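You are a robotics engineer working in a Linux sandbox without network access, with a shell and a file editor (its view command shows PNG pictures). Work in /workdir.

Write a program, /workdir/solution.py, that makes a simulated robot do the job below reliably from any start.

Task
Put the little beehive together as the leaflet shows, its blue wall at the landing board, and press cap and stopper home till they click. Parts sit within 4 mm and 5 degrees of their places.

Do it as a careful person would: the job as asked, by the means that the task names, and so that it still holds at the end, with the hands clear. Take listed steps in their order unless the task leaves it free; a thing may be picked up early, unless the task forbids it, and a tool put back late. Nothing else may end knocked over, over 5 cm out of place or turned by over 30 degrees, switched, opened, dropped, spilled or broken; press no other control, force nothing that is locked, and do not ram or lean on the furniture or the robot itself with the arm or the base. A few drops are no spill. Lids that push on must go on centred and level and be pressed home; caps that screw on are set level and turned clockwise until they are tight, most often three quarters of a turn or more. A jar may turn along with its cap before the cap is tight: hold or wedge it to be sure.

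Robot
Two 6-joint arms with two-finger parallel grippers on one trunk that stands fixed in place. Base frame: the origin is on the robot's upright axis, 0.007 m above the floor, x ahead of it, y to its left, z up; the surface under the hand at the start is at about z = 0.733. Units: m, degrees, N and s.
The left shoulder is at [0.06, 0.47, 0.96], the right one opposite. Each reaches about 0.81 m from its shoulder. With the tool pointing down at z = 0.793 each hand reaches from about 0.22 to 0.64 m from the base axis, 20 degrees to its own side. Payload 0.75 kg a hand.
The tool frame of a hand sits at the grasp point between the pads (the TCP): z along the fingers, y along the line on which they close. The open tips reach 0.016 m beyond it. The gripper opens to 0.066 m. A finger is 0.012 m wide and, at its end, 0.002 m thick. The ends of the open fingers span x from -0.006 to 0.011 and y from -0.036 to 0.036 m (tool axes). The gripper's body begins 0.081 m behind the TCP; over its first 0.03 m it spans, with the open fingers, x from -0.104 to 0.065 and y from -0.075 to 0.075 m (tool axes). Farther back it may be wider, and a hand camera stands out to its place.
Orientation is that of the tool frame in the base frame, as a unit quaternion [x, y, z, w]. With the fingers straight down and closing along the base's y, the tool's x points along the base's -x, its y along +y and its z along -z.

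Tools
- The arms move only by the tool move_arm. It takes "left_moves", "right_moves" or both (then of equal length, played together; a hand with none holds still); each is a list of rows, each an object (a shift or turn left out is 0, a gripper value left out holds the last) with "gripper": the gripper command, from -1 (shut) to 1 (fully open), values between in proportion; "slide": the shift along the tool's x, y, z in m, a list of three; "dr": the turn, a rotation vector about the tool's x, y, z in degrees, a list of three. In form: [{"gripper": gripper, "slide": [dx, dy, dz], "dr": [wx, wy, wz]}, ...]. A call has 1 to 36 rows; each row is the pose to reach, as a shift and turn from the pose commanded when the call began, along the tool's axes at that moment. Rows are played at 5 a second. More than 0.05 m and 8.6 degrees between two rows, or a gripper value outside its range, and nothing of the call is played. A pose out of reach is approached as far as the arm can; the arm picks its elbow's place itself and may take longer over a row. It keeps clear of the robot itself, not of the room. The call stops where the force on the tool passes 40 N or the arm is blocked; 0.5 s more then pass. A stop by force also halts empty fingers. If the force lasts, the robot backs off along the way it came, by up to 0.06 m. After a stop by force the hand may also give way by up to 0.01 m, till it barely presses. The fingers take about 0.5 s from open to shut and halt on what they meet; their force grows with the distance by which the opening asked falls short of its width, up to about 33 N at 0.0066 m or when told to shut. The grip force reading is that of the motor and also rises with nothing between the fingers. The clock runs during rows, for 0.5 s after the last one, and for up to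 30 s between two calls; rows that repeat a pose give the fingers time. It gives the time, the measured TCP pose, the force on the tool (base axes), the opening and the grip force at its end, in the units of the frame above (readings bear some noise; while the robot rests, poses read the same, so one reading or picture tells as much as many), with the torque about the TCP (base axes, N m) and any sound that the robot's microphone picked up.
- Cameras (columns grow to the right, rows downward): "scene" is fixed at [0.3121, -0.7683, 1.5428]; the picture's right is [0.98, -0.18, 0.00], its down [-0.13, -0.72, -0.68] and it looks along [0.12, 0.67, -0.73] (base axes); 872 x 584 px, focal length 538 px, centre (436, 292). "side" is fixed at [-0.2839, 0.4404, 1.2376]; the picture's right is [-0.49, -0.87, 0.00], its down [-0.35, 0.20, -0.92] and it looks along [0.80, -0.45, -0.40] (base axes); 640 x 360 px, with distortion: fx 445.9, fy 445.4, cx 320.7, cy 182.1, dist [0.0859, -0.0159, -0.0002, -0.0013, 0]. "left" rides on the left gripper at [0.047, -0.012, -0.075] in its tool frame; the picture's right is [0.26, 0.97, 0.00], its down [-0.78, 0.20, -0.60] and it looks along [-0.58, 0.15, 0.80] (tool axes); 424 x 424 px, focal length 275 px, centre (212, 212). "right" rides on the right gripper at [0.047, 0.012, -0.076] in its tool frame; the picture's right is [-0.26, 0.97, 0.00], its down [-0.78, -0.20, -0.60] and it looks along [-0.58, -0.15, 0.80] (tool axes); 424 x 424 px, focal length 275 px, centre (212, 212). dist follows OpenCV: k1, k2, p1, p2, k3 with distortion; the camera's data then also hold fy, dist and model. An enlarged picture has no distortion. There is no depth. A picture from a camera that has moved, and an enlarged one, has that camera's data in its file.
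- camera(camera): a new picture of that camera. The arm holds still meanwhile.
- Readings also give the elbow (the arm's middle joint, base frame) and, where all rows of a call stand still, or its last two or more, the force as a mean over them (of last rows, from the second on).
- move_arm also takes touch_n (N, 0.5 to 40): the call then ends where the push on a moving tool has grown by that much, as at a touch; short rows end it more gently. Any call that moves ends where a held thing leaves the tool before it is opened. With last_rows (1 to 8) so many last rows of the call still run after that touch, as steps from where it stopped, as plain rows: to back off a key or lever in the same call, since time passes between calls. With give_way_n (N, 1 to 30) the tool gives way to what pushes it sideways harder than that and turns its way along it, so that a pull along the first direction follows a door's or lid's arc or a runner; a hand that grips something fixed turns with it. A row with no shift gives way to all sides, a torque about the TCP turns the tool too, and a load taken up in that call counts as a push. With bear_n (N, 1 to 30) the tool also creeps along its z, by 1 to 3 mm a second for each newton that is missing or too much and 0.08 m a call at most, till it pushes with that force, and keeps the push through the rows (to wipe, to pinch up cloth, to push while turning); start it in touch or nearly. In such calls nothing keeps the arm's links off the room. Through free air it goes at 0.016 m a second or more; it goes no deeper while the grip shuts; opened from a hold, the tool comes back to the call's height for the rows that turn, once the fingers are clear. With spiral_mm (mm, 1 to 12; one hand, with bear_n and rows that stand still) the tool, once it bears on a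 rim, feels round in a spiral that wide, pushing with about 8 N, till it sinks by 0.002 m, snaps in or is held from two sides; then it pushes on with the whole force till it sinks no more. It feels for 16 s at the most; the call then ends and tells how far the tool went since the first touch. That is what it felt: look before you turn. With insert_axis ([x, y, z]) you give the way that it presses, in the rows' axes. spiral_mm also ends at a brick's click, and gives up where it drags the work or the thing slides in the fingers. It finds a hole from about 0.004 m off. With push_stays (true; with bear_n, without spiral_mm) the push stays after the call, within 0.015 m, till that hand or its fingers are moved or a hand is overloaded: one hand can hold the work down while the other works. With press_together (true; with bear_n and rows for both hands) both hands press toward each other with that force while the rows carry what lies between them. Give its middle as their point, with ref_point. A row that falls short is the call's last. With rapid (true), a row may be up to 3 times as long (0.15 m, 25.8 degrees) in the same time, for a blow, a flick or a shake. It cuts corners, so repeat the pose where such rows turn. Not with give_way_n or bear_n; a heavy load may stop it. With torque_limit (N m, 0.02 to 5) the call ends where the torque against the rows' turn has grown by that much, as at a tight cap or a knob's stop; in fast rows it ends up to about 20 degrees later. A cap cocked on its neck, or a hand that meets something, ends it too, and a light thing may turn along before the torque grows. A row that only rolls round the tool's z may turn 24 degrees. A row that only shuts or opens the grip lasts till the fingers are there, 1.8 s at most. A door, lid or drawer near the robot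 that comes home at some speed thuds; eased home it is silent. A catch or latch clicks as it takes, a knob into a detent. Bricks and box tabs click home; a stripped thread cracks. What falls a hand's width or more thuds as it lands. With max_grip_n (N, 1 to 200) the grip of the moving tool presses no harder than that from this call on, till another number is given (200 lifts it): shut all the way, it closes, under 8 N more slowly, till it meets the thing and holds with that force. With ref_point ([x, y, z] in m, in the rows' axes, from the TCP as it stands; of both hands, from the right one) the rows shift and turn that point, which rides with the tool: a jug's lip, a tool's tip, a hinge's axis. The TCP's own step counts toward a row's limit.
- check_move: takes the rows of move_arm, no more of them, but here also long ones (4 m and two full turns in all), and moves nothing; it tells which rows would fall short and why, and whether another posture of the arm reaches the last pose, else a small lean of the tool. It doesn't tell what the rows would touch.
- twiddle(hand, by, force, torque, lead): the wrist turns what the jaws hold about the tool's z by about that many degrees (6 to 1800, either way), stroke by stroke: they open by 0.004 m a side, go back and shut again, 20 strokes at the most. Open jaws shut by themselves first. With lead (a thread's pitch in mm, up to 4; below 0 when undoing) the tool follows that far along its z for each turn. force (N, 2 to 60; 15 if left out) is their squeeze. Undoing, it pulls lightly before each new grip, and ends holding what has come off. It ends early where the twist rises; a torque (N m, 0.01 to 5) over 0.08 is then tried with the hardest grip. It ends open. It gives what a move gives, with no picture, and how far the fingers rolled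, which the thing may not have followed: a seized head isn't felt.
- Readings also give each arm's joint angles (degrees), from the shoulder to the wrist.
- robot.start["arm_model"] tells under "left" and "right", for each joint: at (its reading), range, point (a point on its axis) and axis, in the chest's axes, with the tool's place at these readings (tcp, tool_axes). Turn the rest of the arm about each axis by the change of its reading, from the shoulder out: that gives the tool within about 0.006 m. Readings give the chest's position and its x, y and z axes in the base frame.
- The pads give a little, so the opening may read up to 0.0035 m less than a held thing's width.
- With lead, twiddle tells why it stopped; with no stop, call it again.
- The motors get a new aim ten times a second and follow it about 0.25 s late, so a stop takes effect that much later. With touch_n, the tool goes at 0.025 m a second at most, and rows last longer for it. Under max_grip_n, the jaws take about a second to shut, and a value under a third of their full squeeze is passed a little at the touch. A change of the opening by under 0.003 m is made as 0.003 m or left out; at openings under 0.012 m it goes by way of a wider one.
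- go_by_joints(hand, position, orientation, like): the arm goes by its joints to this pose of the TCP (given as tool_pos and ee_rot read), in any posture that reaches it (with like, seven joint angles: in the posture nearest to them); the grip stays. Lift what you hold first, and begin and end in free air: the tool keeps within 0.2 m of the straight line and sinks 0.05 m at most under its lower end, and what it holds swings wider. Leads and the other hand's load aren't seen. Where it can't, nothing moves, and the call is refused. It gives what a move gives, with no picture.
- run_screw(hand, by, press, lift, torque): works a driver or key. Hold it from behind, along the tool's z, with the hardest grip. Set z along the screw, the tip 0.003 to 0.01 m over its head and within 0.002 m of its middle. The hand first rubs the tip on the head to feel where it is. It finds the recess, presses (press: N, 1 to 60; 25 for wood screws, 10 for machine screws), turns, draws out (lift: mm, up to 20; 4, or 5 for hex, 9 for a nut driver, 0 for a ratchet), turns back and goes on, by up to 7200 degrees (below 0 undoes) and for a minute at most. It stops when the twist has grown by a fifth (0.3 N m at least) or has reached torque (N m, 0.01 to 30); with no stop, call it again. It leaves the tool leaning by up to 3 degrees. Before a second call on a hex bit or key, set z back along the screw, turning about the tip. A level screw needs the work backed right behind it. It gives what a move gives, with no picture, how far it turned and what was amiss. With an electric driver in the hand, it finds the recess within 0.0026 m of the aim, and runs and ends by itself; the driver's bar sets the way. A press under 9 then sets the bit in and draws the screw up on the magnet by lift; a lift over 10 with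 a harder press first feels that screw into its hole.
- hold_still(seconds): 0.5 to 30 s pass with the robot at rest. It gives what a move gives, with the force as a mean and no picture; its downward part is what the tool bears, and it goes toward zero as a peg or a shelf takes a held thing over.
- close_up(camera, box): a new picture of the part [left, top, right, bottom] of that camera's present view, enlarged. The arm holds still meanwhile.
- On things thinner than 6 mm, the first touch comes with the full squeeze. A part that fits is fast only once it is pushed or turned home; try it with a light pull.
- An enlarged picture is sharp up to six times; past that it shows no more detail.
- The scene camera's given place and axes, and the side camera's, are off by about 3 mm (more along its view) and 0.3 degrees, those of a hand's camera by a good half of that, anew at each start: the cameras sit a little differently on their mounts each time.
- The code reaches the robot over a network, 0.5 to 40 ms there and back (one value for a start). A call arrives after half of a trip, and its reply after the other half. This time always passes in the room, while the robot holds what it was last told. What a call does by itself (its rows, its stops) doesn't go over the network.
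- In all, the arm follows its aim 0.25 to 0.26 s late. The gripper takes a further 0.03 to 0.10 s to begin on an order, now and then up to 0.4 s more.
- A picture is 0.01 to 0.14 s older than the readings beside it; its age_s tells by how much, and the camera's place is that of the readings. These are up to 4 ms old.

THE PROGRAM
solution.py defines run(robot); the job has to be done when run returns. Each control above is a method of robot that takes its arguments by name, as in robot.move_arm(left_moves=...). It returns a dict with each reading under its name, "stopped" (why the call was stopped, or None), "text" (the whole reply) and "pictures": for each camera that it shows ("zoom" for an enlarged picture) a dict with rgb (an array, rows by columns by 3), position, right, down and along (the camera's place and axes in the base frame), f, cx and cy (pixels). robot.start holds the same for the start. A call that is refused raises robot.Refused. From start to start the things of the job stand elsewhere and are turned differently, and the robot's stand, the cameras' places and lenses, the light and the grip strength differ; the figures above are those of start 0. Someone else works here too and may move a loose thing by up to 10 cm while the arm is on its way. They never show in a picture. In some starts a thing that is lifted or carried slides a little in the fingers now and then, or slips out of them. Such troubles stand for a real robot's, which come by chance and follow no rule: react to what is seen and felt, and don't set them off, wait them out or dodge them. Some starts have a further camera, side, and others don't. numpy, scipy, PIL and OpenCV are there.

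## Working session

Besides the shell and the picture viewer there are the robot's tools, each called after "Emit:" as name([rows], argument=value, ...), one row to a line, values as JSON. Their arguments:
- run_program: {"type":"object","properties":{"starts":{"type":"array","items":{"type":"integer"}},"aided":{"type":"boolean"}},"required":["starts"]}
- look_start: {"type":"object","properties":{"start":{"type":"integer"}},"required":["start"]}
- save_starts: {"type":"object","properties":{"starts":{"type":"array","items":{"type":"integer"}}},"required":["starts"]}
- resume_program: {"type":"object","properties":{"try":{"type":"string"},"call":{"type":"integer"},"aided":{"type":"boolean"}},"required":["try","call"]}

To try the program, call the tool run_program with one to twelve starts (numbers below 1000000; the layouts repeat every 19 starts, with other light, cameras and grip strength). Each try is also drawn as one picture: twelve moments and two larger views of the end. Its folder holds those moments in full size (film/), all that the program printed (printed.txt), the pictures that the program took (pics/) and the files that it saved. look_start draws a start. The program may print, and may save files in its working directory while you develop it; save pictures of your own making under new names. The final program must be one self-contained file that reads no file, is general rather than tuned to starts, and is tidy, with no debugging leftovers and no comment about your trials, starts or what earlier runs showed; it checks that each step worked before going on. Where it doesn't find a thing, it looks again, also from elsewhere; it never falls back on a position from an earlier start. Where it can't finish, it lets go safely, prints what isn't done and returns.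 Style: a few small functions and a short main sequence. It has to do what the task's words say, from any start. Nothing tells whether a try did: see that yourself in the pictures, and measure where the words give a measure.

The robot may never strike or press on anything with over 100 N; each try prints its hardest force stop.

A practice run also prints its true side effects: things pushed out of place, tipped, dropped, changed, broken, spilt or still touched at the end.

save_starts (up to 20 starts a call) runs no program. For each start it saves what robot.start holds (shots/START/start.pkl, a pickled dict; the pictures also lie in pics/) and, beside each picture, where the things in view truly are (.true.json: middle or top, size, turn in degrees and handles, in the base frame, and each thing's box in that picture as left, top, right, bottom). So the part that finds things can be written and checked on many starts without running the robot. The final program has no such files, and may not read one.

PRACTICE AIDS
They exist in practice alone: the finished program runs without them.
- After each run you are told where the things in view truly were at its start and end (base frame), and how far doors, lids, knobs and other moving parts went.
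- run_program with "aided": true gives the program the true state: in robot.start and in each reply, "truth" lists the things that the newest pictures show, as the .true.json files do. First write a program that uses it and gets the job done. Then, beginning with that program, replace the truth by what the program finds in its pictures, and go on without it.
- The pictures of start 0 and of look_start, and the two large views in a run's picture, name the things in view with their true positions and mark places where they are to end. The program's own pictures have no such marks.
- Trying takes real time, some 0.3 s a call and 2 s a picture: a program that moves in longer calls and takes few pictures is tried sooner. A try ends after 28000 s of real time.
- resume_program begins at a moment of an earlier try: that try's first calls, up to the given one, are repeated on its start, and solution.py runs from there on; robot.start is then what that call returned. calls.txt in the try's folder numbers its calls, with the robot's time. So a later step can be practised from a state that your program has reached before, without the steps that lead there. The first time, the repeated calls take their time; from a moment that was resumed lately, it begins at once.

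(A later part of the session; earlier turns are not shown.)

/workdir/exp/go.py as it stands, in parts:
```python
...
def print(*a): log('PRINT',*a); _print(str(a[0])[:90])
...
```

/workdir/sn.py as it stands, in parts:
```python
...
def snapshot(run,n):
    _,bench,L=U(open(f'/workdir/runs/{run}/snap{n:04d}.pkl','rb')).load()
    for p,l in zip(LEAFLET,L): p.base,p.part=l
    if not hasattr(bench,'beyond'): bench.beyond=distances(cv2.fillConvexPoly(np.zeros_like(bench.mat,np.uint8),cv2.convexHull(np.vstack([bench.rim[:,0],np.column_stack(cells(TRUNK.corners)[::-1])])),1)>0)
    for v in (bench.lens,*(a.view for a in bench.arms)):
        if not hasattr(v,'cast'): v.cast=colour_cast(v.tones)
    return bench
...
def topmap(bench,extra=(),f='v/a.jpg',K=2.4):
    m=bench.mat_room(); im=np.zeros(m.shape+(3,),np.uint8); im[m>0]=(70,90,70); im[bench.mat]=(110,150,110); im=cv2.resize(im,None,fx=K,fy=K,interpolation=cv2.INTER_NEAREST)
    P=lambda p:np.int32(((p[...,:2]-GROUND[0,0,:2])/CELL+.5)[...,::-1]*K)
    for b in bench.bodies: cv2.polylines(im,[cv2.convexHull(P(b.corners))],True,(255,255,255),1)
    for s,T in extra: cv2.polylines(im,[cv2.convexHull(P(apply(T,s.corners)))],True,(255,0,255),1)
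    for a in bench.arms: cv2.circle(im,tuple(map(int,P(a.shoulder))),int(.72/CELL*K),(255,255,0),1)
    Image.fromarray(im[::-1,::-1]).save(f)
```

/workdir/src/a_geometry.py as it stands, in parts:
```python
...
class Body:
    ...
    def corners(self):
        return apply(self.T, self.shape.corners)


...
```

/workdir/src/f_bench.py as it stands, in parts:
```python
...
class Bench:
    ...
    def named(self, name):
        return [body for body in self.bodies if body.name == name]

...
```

```bash
cd /workdir && cat src/b_parts.py; cat sn.py; cat lq ev dq; cat exp/devkit.py exp/go.py
```

```text
# ---------------------------------------------------------------- the parts (millimetres)

COLOURS = {  # brightness against the mat, log(red / green), log(blue / green), and their spreads
    "mat": (0.0, -0.10, -0.27, 0.5, 0.06, 0.08), "oak": (-0.1, 0.36, -0.54, 0.4, 0.08, 0.17),
    "pine": (0.3, 0.25, -0.42, 0.4, 0.07, 0.13), "blue": (-0.1, -0.23, 0.07, 0.4, 0.14, 0.11),
    "white": (0.4, 0.08, -0.13, 0.4, 0.07, 0.10), "brown": (-0.6, 0.32, -0.30, 0.35, 0.11, 0.12),
    "yellow": (0.0, 0.27, -1.15, 0.6, 0.14, 0.42), "green": (-0.1, -0.42, -0.42, 0.4, 0.18, 0.16),
    "red": (-0.3, 0.95, -0.18, 0.5, 0.40, 0.15), "pink": (0.1, 0.58, 0.11, 0.5, 0.20, 0.10),
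    "zinc": (0.3, 0.03, -0.04, 0.45, 0.08, 0.12), "black": (-1.0, 0.09, -0.13, 0.5, 0.10, 0.19),
    "mesh": (-0.1, 0.08, -0.12, 0.8, 0.08, 0.10), "hole": (-0.9, 0.05, -0.35, 0.6, 0.16, 0.25),
    "bore": (-0.6, 0.62, 0.10, 0.5, 0.20, 0.10), "robot": (-0.7, 0.07, -0.10, 0.5, 0.08, 0.10),
}
PAINTS, HUES = list(COLOURS), np.float32(list(COLOURS.values()))
SIGNS = list(itertools.product((-1, 1), (-1, 1)))


def floor_shape():
    solids = [box(115, 77, (16, 30), "oak"), box(50, (-104, -77), (22, 30), "oak")]
    solids += [box((80 * s, 110 * s), 77, (0, 16), "oak") for s in (-1, 1)]
    post = (((92.9, 115), (54.9, 77)), ((87, 115), (68.2, 77)), ((106.2, 115), (49, 77)), ((87, 95.8), (49, 57.8)))
    solids += [box(np.multiply(x, sx), np.multiply(y, sy), (30, 135), "oak", 1.5) for sx, sy in SIGNS for x, y in post]
    return Shape(solids)


def long_wall_shape(paint, rail_top):
    """The notched ledge is on the +y side, the rails for a slide on the -y side."""
    solids = [box(92.5, 5, (0, 105), paint), box(86, (5, 13), (78.3, 86.8), "pine")]
    solids += [box((max(x - 7.5, -86), min(x + 7.5, 86)), (5, 13), (86.8, 93.6), "pine", 2)
               for x in 35 * (np.arange(6) - 2.5)]
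    for s in (-1, 1):
        solids += [box((22.4 * s, 28.4 * s), (-13, -5), (20, rail_top), "zinc"),
                   box((17 * s, 28.4 * s), (-13, -9), (20, rail_top), "zinc")]
    return Shape(solids)


def frame_shape():
    bars = [box(7.9, (40 * s, 46 * s), (0, 76.4), "pine") for s in (-1, 1)]
    return Shape([box(9.5, 56.5, (76.4, 85), "pine"), box(7.9, 46, (0, 6), "pine"), box(1.5, 40, (6, 76.4), "yellow"), *bars])


def feeder_shape():
    solids = [box(12, 46, (0, 3), "black")]
    for s in (-1, 1):
        solids += [box((9.5 * s, 12 * s), 46, (0, 85), "black"), box(12, (43 * s, 46 * s), (0, 85), "black"),
                   box(9.4, (46 * s, 56.5 * s), (76.4, 85), "black")]
    return Shape(solids)


def wall_rack_shape():
    """Only the nearest pocket is hollow, for a finger to go in."""
    wood = ((105.2, (-82.4, 65)), (105.2, (-103.4, -94)), ((55.3, 105.2), (-94, -82.4)), ((-105.2, -55.3), (-94, -82.4)))
    pockets = ((55.3, (-52.1, -40.5)), (93.3, 5.8), (29.2, (-13.8, 0)), (93.3, (44.3, 55.9)), (29.2, (36.3, 50)))
    return Shape([*(box(x, y, (0, 20), "brown") for x, y in wood), *(box(x, y, (19, 20.02), "hole") for x, y in pockets)])


def slide_shape(paint, *openings):
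    return Shape([box(22, (-3, 0), (0, 80), paint), box(7.5, (-17.6, -3), (64, 79.7), paint),
                  *(box(x, (-3.02, 0.02), z, look) for x, z, look in openings)])


SHAPES = {
    "floor": floor_shape(),
    "blue wall": long_wall_shape("blue", 48),
    "white wall": long_wall_shape("white", 55),
    "end wall": Shape([plate(54.5, 5, 105, "pine", 1.5)]),
    "yellow slide": slide_shape("yellow", *((12, (z, z + 4), "hole") for z in (4, 10, 16))),
    "green slide": slide_shape("green", (15, (11, 47), "mesh")),
    "feeder": feeder_shape(),
    "slab": Shape([plate(7.6, 39, 76, "white", 2)]),
    "frame": frame_shape(),
    "crown board": Shape([box(95, 48, (0, 4.7), "pine"), box(86, 57, (0, 4.7), "pine"),
                          box((13.2, 26.6), 25.7, (4.7, 22.7), "brown", 1),
                          disc(7, (4, 4.72), "mat", -17.5), disc(9.1, (4, 4.72), "mat", 70)]),
    "cage": Shape([disc(6.4, (0, 51.5), "yellow", taper=1.3), disc(13.1, (51.5, 62.3), "yellow"), disc(5.9, (62.3, 70), "yellow")]),
    "stopper": Shape([disc(8.8, (0, 4.7), "red", taper=1.1), disc(12.5, (4.7, 17.2), "red", bevel=1)]),
    "cap": Shape([disc(10.6, (0, 14), "pink", bevel=1), disc(6.6, (-0.02, 1), "bore")]),
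    "roof": Shape([box(126, 88, (44.5, 47.5), "zinc"), box(123.3, 85.4, (0, 44.5), "blue"),
                   box(39.5, 7.6, (47.5, 67.3), "brown", 1)]),
    "wall rack": wall_rack_shape(),
    "holder": Shape([box(100, 24.5, (0, 25.5), "brown"), box((62.5, 77.5), 7.5, (20, 25.52), "hole"),
                     *(box((x - 23, x + 23), (3.2, 7.8), (20, 25.52), "hole") for x in (-68, 2))]),
    "frame rack": Shape([box((-244.3, 18), 58, (0, 20), "brown")]),
}
STANDS = ("floor", "wall rack", "frame rack", "holder")
HIVE = Shape([box(115, 82, (0, 135), "oak")])
STOCK = {
    "wall rack": [("white wall", shift(0, 50.1, 6)), ("blue wall", shift(0, 0, 6)),
                  ("end wall", shift(0, -46.3, 6)), ("end wall", shift(0, -88.2, 6))],
    "frame rack": [("slab", shift(0, 0, 6)), *(("frame", shift(-93.1 - 44.1 * k, 0, 6)) for k in range(4))],
}
SLOTS = {  # where else parts may be stowed
    "frame rack": [("feeder", shift(-46, 0, 6))],
    "holder": [*(("cage", shift(x, 0, 6)) for x in (-70, 70)),
               *((name, shift(x, 0, 6) @ turn("z", yaw) @ shift(y=7))
                 for name in ("yellow slide", "green slide") for x in (-68, 0, 68) for yaw in (0, 180))],
}
LONG_WALL_PINCHES = [("y", 10, grid((-70, -35, 0, 35, 70), 0, 95) + grid((-78, 78), 0, (20, 60)))]
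SLIDE_PINCHES = [("x", 15, grid(0, (-9, -12.5), 70)), ("x", 44, grid(0, -5.5, (45, 68)) + grid(0, -2.5, 74) + grid(0, -1.5, (12, 40))),
                 ("y", 3, grid((-15, 15), -1.5, (27, 54))), ("z", 15.7, grid(0, -9, 72))]
PINCHES = {  # the axis along which the fingers close, the width between them (none to push) and the points between their tips
    "floor": [(axis, 28, grid((-101, 101), (-63, 63), 118)) for axis in "xy"],
    "wall rack": [("y", 9.4, grid((-40, 0, 40), -98.7, 11)),
                  ("round", 0, grid((-70, 0, 70), (-116, 78), 8) + grid((-118, 118), (-75, -19, 37), 8) + grid((-78, 78), (-75, 25), 25))],
    "blue wall": LONG_WALL_PINCHES, "white wall": LONG_WALL_PINCHES,
    "end wall": [("y", 10, grid((-40, -20, 0, 20, 40), 0, 90) + grid((-42, 42), 0, (24, 55, 72)))],
    "yellow slide": SLIDE_PINCHES, "green slide": SLIDE_PINCHES,
    "feeder": [("x", 24, grid(0, (-34, -17, 0, 17, 34), 78) + grid(0, (-34, 34), (14, 45)))],
    "slab": [("x", 15.2, grid(0, (-27, -13, 0, 13, 27), 67.5) + grid(0, (-27, 27), (12, 38)))],
    "frame": [("x", 19, grid(0, (-40, -20, 0, 20, 40), 74)), ("x", 15.8, grid(0, (-39, 39), (12, 45)))],
    "crown board": [("x", 13.4, grid(19.9, (-15, 0, 15), 12)), ("z", 4.7, grid((-60, -10), (-44, 44), 2.35))],
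    "cage": [("round", 26.2, grid(0, 0, 57)), ("round", 12.8, grid(0, 0, 25))],
    "stopper": [("round", 25, grid(0, 0, 11))],
    "cap": [("round", 21.2, grid(0, 0, 7))],
    "roof": [("y", 15.2, grid((-28, -14, 0, 14, 28), 0, 55))],
}
LEDGE_PINCHES = [("z", 8.5, grid((-35, 0, 35), 8, 82.5)), ("x", 56.8, grid(0, -8, 40))]
SHALLOW_PINCHES = {  # for parts that lie flat
    "blue wall": LEDGE_PINCHES, "white wall": LEDGE_PINCHES,
    "feeder": [("z", 8.6, grid((-2, 2), (-53, 53), 80.7)), ("y", 3, grid(0, (-44.5, 44.5), 80))],
    "frame": [("z", 8.6, grid((-4.5, 4.5), (-28, 0, 28), 80.7)), ("y", 6, grid((-4, 4), (-43, 43), (20, 50)))],
}
HEFT = {"floor": 4.5, "wall rack": 4, "blue wall": 1.2, "white wall": 1.2, "end wall": 0.7, "feeder": 0.7, "slab": 1.0,
        "frame": 0.5, "crown board": 0.7, "roof": 3.0}  # newtons; the other parts weigh next to nothing
"""load a snapshot offline: bench=snapshot('034_start118',285)"""
from dr import *
def snapshot(run,n):
    _,bench,L=U(open(f'/workdir/runs/{run}/snap{n:04d}.pkl','rb')).load()
    for p,l in zip(LEAFLET,L): p.base,p.part=l
    if not hasattr(bench,'beyond'): bench.beyond=distances(cv2.fillConvexPoly(np.zeros_like(bench.mat,np.uint8),cv2.convexHull(np.vstack([bench.rim[:,0],np.column_stack(cells(TRUNK.corners)[::-1])])),1)>0)
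    for v in (bench.lens,*(a.view for a in bench.arms)):
        if not hasattr(v,'cast'): v.cast=colour_cast(v.tones)
    return bench
G['log']=print; G['SC']=SC=np.array([1e3]*3+[1/DEG]*3)
np.set_printoptions(precision=1,suppress=True,linewidth=200)
def topmap(bench,extra=(),f='v/a.jpg',K=2.4):
    m=bench.mat_room(); im=np.zeros(m.shape+(3,),np.uint8); im[m>0]=(70,90,70); im[bench.mat]=(110,150,110); im=cv2.resize(im,None,fx=K,fy=K,interpolation=cv2.INTER_NEAREST)
    P=lambda p:np.int32(((p[...,:2]-GROUND[0,0,:2])/CELL+.5)[...,::-1]*K)
    for b in bench.bodies: cv2.polylines(im,[cv2.convexHull(P(b.corners))],True,(255,255,255),1)
    for s,T in extra: cv2.polylines(im,[cv2.convexHull(P(apply(T,s.corners)))],True,(255,0,255),1)
    for a in bench.arms: cv2.circle(im,tuple(map(int,P(a.shoulder))),int(.72/CELL*K),(255,255,0),1)
    Image.fromarray(im[::-1,::-1]).save(f)
#!/bin/bash
# lq RUN [from [to]]: short log
awk -v a=${2:-0} -v b=${3:-99999} '{n=substr($1,2)+0} n>=a&&n<=b' runs/$1/log.txt | sed 's/,\? \?"[a-z]* joints allow[^"]*"//' | grep -v "move_arm \[\]\|\] settle\|\] find\|\] glance\|SEIZE\|  down \| press \|\] look .* 0\.[2-9][0-9]/" | sed 's/ at \[.*//; s/  */ /g; s/ call [0-9]* clock.*//; s/ cpu.*//; s/\(\.[0-9]\)[0-9]\{3,\}/\1/g' | cut -c1-${W:-150}
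#!/bin/bash
# ev RUN_start [n]: the lines before each mishap
sed 's/,\? \?"[a-z]* joints allow[^"]*"//' runs/$1/log.txt | grep -v "move_arm \[\]\|\] find\|\] glance" | sed 's/  */ /g; s/ cpu.*//; s/\(\.[0-9]\)[0-9]\{3,\}/\1/g; s/ [0-9]*\]/]/' | grep -B${2:-4} "PRINT [^m]\|leant\|thud\|passed its\|approached as" | cut -c1-${W:-170}
#!/bin/bash
# dq RUN [from to]: drag log
awk -v a=${2:-0} -v b=${3:-99999} '{n=substr($1,2)+0} n>=a&&n<=b' runs/$1/log.txt | grep -E "PRINT|drag plan|DRAGGED|stage|hauled|PINCH [a-z]* (end wall|floor|wall rack|roof)" | sed 's/^\[\([0-9]*\) [0-9]*\]/\1/; s/  */ /g; s/\[ /[/g; s/ \]/]/g; s/\(\.[0-9]\)[0-9]\{3,\}/\1/g; s/ y \[[^]]*\]//; s/ try .*//; s/the commanded.*//' | cut -c1-150
import pickle,time,os,sys,traceback
np.set_printoptions(precision=1,suppress=True,linewidth=220)
SC=np.array([1e3]*3+[1/DEG]*3)
_T0=time.time()
def log(*a):
    with open('log.txt','a') as f: __import__('builtins').print(f'[{PX.n if PX else 0} {time.time()-_T0:.0f}]',*a,file=f)
PX=None
class Proxy:
    def __init__(s,r,n=0): s.r=r; s.start=r.start; s.Refused=r.Refused; s.n=n; s.last=r.start
    def __getattr__(s,k):
        if k.startswith('__'): raise AttributeError(k)
        def f(**kw):
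            s.n+=1; o=getattr(s.r,k)(**kw)
            if 'clock' in o: s.last=o
            extra=[l for l in o['text'].split('\n') if l and 'joints allow' not in l and not l.startswith(('clock','left_','right_','chest','stops so far'))]
            if extra and (k not in('camera','close_up') or 'heard' in o['text']): log(k,extra)
            return o
        return f
NAMES={'hive floor':'floor','blue front wall':'blue wall','white back wall':'white wall','end wall':'end wall','yellow entrance slide':'yellow slide','green vent slide':'green slide','comb frame':'frame','black feeder':'feeder','sugar slab':'slab','crown board':'crown board','queen cage':'cage','hive roof':'roof'}
def from_truth(bench,TT):
    B=[]
    for t in TT:
        n=NAMES[t['name']]; S=SHAPES[n]
        B.append(Body(n,S,pose(t['centre'])@turn('z',t['yaw'])@turn('x',-90 if t['tilt']==90 else t['tilt'])@pose(-S.middle)))
    g=lambda n:[b for b in B if b.name==n][0]
    wr=Body('wall rack',SHAPES['wall rack'],g('blue wall').T@shift(z=-6)); fr=Body('frame rack',SHAPES['frame rack'],g('slab').T@shift(z=-6))
    bench.table.T=shift(z=g('floor').T[2,3]/MM)
    for b in B:
        if 'wall' in b.name: b.base=wr
        if b.name in('frame','slab','feeder') and b.T[2,3]>bench.table.T[2,3]+0.003: b.base=fr
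    bench.bodies=B+[wr,fr]
def overlay(view,bodies,others=(),k=1,spacing=4):
    im=cv2.resize(view.rgb,None,fx=k,fy=k,interpolation=cv2.INTER_CUBIC)
    px=visible_edges(view,bodies,others,spacing)[1]
    for p in (px+0.5)*k-0.5: cv2.circle(im,(int(p[0]*16),int(p[1]*16)),8,(255,0,255),-1,cv2.LINE_AA,4)
    return im
_shoot,_look=Bench.shoot,Bench.look
SHOTS=[]
def shoot_(s,*a,**k):
    v=_shoot(s,*a,**k); SHOTS.append(v); return v
def slim(v): return dict(rgb=cv2.imencode('.png',v.rgb)[1],T=v.T,f=v.f,c=v.centre,cast=v.cast)
def look_(s,part,*a,**k):
    SHOTS.clear(); b4={o:o.T for o in s.arms}; P={b:b.T for b in s.bodies}; t=time.process_time()
    sup=_look(s,part,*a,**k)
    log('look',part.name,'%.2f/%d'%sup[part],'moved',offset(P[part],part.T)*SC,*[f'{o.side} {offset(b4[o],o.T)*SC}' for o in s.arms if np.abs(offset(b4[o],o.T)*SC).max()>0.5],len(SHOTS),'views','all %.2f'%(sum(a*n for a,n in sup.values())/max(1,sum(n for a,n in sup.values()))),'cpu %.1f'%(time.process_time()-t))
    rb=[b for arm in s.arms for b in arm.bodies()]
    pickle.dump(dict(views=[slim(v) for v in SHOTS],bodies=[(b.name,b.T,P[b]) for b in s.bodies],part=s.bodies.index(part),robot=[(b.name,b.T) for b in rb],truth=PX.last.get('truth')),open(f'look{PX.n:04d}.pkl','wb'))
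    return sup
Bench.shoot,Bench.look=shoot_,look_
_settle=Arm.settle
def settle_(s,T,*a,**k):
    n=PX.n; r=_settle(s,T,*a,**k); log('settle',s.side,PX.n-n,'calls miss %.2f'%r,offset(s.T,T)*SC); return r
Arm.settle=settle_
class _P(pickle.Pickler):
    def persistent_id(s,o):
        if isinstance(o,Proxy): return 'robot'
        if isinstance(o,Shape): return next((k for k,v in {**SHAPES,'TABLE':TABLE}.items() if v is o))
        if isinstance(o,type) and globals().get(o.__name__) is o: return 'class '+o.__name__
class _U(pickle.Unpickler):
    def persistent_load(s,k): return PX if k=='robot' else globals()[k[6:]] if k.startswith('class ') else {**SHAPES,'TABLE':TABLE}[k]
def snap(bench,tag=''):
    log('SNAP',tag,'call',PX.n,'clock',PX.last['clock']); _P(open(f'snap{PX.n:04d}.pkl','wb')).dump((PX.n,bench,[(p.base,p.part) for p in LEAFLET]))
def begin(robot,resume=None):
    global PX
    PX=Proxy(robot)
    if resume:
        PX.n,bench,L=_U(open(resume,'rb')).load()
        for p,l in zip(LEAFLET,L): p.base,p.part=l
        return bench
    return Bench(PX)
def state(arm,tag,T=None): log(tag,arm.side,'gap %.1f'%arm.gap,'F',arm.force,'grip',PX.last[arm.side+'_grasp_force'],'' if T is None else offset(arm.T,T)*SC)
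_find=Search.go_on
def find(s,owner,view):
    t=time.process_time(); m=_find(s,owner,view); b=s.body
    log('find',b.name,owner.side,m,'%.2f'%s.merit,b.middle*1e3,'%.0f'%heading(b.T),'tilt %.0f'%(np.arccos(np.clip(b.T[2,2],-1,1))/DEG),'cpu %.1f'%(time.process_time()-t)); return m
Search.go_on=find
_glance=Bench.glance
def dump(s,P=None,part=0):
    rb=[b for arm in s.arms for b in arm.bodies()]
    pickle.dump(dict(views=[slim(v) for v in SHOTS],bodies=[(b.name,b.T,(P or {}).get(b,b.T)) for b in s.bodies],part=part,robot=[(b.name,b.T) for b in rb],truth=PX.last.get('truth')),open(f'look{PX.n:04d}.pkl','wb'))
def glance_(s,o):
    SHOTS.clear(); b4=getattr(o,'T',None); v=_glance(s,o)
    log('glance',o.side,'' if b4 is None else offset(b4,o.T)*SC); dump(s); return v
Bench.glance=glance_
def _wrap(name,fmt):
    f=globals()[name]
    def g(*a,**k):
        log(name.upper(),*fmt(*a,**k)); return f(*a,**k)
    globals()[name]=g
def _gd(G): return f'at {apply(G,PINCH*MM)*1e3} z {G[:3,2]} y {G[:3,1]}'
_wrap('pinch',lambda b,arm,part,k,lean=0:(arm.side,part.name,'lean %d'%lean,_gd(G:=grasps_of(part.name).askew(lean)[k]),grasps_of(part.name).spans(lean)[k],'q',backward(arm.shoulder,part.T@G)/DEG))
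_wrap('seize',lambda arm,part,at:(arm.side,'gap %.1f'%arm.gap))
_wrap('set_in',lambda b,arm,pl:(arm.side,pl.name,_gd(arm.hold)))
def lay_truth(bench):
    from_truth(bench,PX.start['truth']); F=pickle.load(open('/workdir/v/floors.pkl','rb')); n=min(F,key=lambda k:np.linalg.norm(F[k]-bench.named('floor')[0].middle))
    for k,T in pickle.load(open('/workdir/v/lay.pkl','rb'))[n].items(): bench.bodies.append(Body(k,SHAPES[k],T))
_follow=Arm.follow
def follow_(s,postures,gap=None,free=True):
    d=dict(side=s.side,q0=s.q.copy(),aim0=s.aim,postures=np.array(postures),bands=s.friction.bands.copy(),free=free,held=s.held and s.held.name,sh=s.shoulder)
    r=_follow(s,postures,gap,free)
    d.update(n=PX.n,q1=s.q.copy(),aim=s.aim,ja=PX.last.get(s.side+'_joint angles'),F=s.force)
    with open('follow.pkl','ab') as f: pickle.dump(d,f)
    return r
Arm.follow=follow_
RES=None
UPTO=17
_run,_Bench,_fill,_survey=run,Bench,fill,survey
_wrap('set_aside',lambda b,p,*s:(p.name,)); _wrap('recover',lambda b:()); _wrap('touch_top',lambda b,a,p,t,*r:(p.name,t[:,2]))
_print=print
def print(*a): log('PRINT',*a); _print(str(a[0])[:90])
def fill(bench,place):
    if place.part: return
    snap(bench,f'FILL {LEAFLET.index(place)} {place.name}'); _fill(bench,place)
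def run(robot):
    bench=begin(robot,RES)
    try:
        if RES or persist(bench,survey):
            for place in LEAFLET[:UPTO]:
                if not persist(bench,fill,place): break
        snap(bench,'TIDY')
        for step in (empty_hands,put_rack_back,stand_back): persist(bench,step)
        snap(bench,'END')
        print('missing %s'%[p.name for p in LEAFLET if not p.part][:3])
    except Exception: log('CRASH',traceback.format_exc()); snap(bench,'crash'); raise
```

```bash
cd /workdir && export OMP_NUM_THREADS=1 OPENBLAS_NUM_THREADS=1; grep -n "SNAP" runs/046_start167/log.txt | head -20; W=170 ./lq 046_start167 250 | head -70
```

```text
65:[108 154] SNAP FILL 0 white wall call 108 clock 72.6
103:[211 257] SNAP FILL 1 blue wall call 211 clock 164.1
124:[276 306] SNAP FILL 2 end wall call 276 clock 204.0
149:[351 359] SNAP FILL 3 end wall call 351 clock 247.2
174:[426 415] SNAP FILL 4 yellow slide call 426 clock 292.4
180:[437 427] SNAP FILL 4 yellow slide call 437 clock 303.3
186:[445 434] SNAP FILL 4 yellow slide call 445 clock 303.3
192:[453 444] SNAP FILL 4 yellow slide call 453 clock 303.3
198:[461 457] SNAP FILL 4 yellow slide call 461 clock 303.3
204:[469 468] SNAP FILL 4 yellow slide call 469 clock 303.3
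210:[477 479] SNAP FILL 4 yellow slide call 477 clock 303.3
240:[550 559] SNAP FILL 4 yellow slide call 550 clock 386.4
246:[558 570] SNAP FILL 4 yellow slide call 558 clock 386.4
252:[566 583] SNAP FILL 4 yellow slide call 566 clock 386.4
255:[569 590] SNAP TIDY call 569 clock 386.4
256:[569 590] SNAP END call 569 clock 386.4
[262 293] mouth [ 0.4 -0.5 97.6 0. -0.2 0.1] -7.2 [0. 0.]
[276 306] SEATED blue wall [-0.3 -0. 0. ] [-0.1 0.3 0. ] False
[276 306] SNAP FILL 2 end wall
[279 309] PINCH right end wall lean 0
[299 323] SET_IN right end wall
[322 339] mouth [ 1.9 0.6 102.8 -0.9 -0.3 0.5] -1.6 [0. 0.]
[337 349] mouth [ 0.1 0.3 97.8 0.3 0. -0.1] -7.0 [-1.1 -0.3]
[351 359] SEATED end wall [-0.2 -0.6 0. ] [ 0.1 0. -0. ] False
[351 359] SNAP FILL 3 end wall
[353 361] PINCH right end wall lean 0
[378 378] SET_IN right end wall
[396 393] mouth [ 2.4 1. 103.3 -0.6 -0.2 0.4] -1.3 [0. 0.]
[412 403] mouth [-0.4 0.5 98.2 0.5 -0.2 0.1] -6.6 [-1.5 -0.6]
[426 415] SEATED end wall [-0.1 -0.4 0. ] [ 0.1 0.1 -0.1] False
[426 415] SNAP FILL 4 yellow slide
[428 418] PRINT the yellow slide is out of reach
[428 418] RECOVER
[437 427] look cage 0.00/0 moved [-0. 0. 0. 0. 0. 0.] 2 views all 0.51
[437 427] SNAP FILL 4 yellow slide
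[440 430] PRINT the yellow slide is out of reach
[440 430] RECOVER
[445 434] look cage 0.00/0 moved [0. 0. 0. 0. 0. 0.] 2 views all 0.49
[445 434] SNAP FILL 4 yellow slide
[448 440] PRINT the yellow slide is out of reach
[448 440] RECOVER
[453 444] look cage 0.00/0 moved [0. 0. 0. 0. 0. 0.] 2 views all 0.51
[453 444] SNAP FILL 4 yellow slide
[456 454] PRINT the yellow slide is out of reach
[456 454] RECOVER
[461 457] look cage 0.00/0 moved [0. 0. 0. 0. 0. 0.] 2 views all 0.51
[461 457] SNAP FILL 4 yellow slide
[464 465] PRINT the yellow slide is out of reach
[464 465] RECOVER
[469 468] look cage 0.00/0 moved [0. 0. 0. 0. 0. 0.] 2 views all 0.51
[469 468] SNAP FILL 4 yellow slide
[472 476] PRINT the yellow slide is out of reach
[472 476] RECOVER
[477 479] look cage 0.00/0 moved [0. 0. 0. 0. 0. 0.] 2 views all 0.51
[477 479] SNAP FILL 4 yellow slide
[477 484] drag plan floor merit 15.8 from 17.7 [-14.4 -39.5 -5. ] 3 of 3 try 0 79499 ['cage']
[477 484] SET_ASIDE cage
[479 486] look cage 0.00/0 moved [0. 0. 0. 0. 0. 0.] 2 views all 0.51
[479 487] PINCH right cage lean 0
[509 510] PINCH right end wall lean 0
[524 524] hauled [-2.2 -6. -0. ] read [5.2 7.3 1. ] gap 9.0 short [ 1.2 3. -2. 0.8 0.3 0.6]
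[531 532] stage [-14.3 -38.9 -5. ] went [-10.6 -42.4 -6.6] footing 0.115 crept [ 0. -0.3 2. ]
[540 543] DRAGGED [ 3.8 -3.5 0. 0. 0. -1.6]
[542 551] PRINT the yellow slide is out of reach
[542 551] RECOVER
[550 558] look green slide 0.00/0 moved [ 0. 0. -0. -0. 0. -0.] 2 views all 0.46
[550 559] SNAP FILL 4 yellow slide
[553 567] PRINT the yellow slide is out of reach
[553 567] RECOVER
[558 570] look green slide 0.00/0 moved [-0. 0. -0. -0. 0. -0.] 2 views all 0.46
[558 570] SNAP FILL 4 yellow slide
[561 580] PRINT the yellow slide is out of reach
[561 580] RECOVER
[566 583] look green slide 0.00/0 moved [ 0. 0. -0. 0. 0. -0.] 2 views all 0.46
[566 583] SNAP FILL 4 yellow slide
[569 590] PRINT the yellow slide is out of reach
[569 590] SNAP TIDY
[569 590] SNAP END
[569 590] PRINT missing ['yellow slide', 'green slide', 'feeder']
```

```bash
cd /workdir && export OMP_NUM_THREADS=1 OPENBLAS_NUM_THREADS=1; cat raw.py | head -20; python3 raw.py 046_start167 428:012; ls runs/046_start167/film | head -20; cat > /tmp/e.py <<'E'
from sn import *
b=snapshot('046_start167',426)
p=b.named('yellow slide')[0]
print(p.T*[1,1,1,1e3]); print(p.corners.min(0)*1e3,p.corners.max(0)*1e3,b.table.T[2,3]); print([a.shoulder*1e3 for a in b.arms])
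print([(q.name,(q.middle*1e3).round()) for q in b.bodies])
topmap(b,f='v/b.jpg')
E
PYTHONPATH=$PYTHONPATH:/workdir python3 /tmp/e.py
```

```text
"""python3 raw.py RUN n:views ... : plain pictures"""
from dev import *
import os
ims=[]
for a in sys.argv[2:]:
    n,_,which=a.partition(':'); d=pickle.load(open(f'{glob.glob("runs/"+sys.argv[1])[0]}/look{int(n):04d}.pkl','rb'))
    for k,v in enumerate(d['views']):
        if which and str(k) not in which: continue
        im=cv2.imdecode(v['rgb'],1)
        if im.shape[1]>500: im=cv2.resize(im[:,144:728],(424,424),interpolation=cv2.INTER_AREA)
        im=im.copy(); cv2.putText(im,f'{n}:{k}',(3,16),0,.6,(255,255,0),1); ims.append(im)
mont(ims,'v/a.jpg',3 if len(ims)>4 else 2,float(os.environ.get('K',1)))
00_0s.png
01_18s.png
02_35s.png
03_60s.png
04_86s.png
05_109s.png
06_147s.png
07_172s.png
08_223s.png
09_275s.png
10_330s.png
11_402s.png
[[   0.5    0.3   -0.8  223.5]
 [  -0.8    0.1   -0.5  -54.8]
 [  -0.1    0.9    0.4  724.4]
 [   0.     0.     0.  1000. ]]
[ 148.3 -114.8  720.1] [235.  -36.2 753.9] 0.7232165161672719
[array([ 63.4, 472.8, 953.1]), array([  52.6, -467.4,  951.2])]
[('floor', array([ 429., -224.,  790.])), ('roof', array([ 387., -622.,  755.])), ('green slide', array([ 374., -458.,  726.])), ('cage', array([ 443., -399.,  757.])), ('cap', array([ 304., -163.,  730.])), ('wall rack', array([508.,  45., 733.])), ('white wall', array([ 503., -244.,  805.])), ('blue wall', array([ 381., -211.,  805.])), ('end wall', array([ 469., -130.,  805.])), ('end wall', array([ 416., -325.,  805.])), ('frame rack', array([319.,  85., 733.])), ('slab', array([292., -25., 767.])), ('frame', array([314.,  66., 771.])), ('frame', array([325., 108., 771.])), ('frame', array([336., 151., 771.])), ('frame', array([346., 194.,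 771.])), ('feeder', array([303.,  20., 771.])), ('crown board', array([ 165., -517.,  733.])), ('holder', array([ 197., -199.,  735.])), ('yellow slide', array([189., -76., 730.])), ('stopper', array([ 191., -350.,  731.]))]
```

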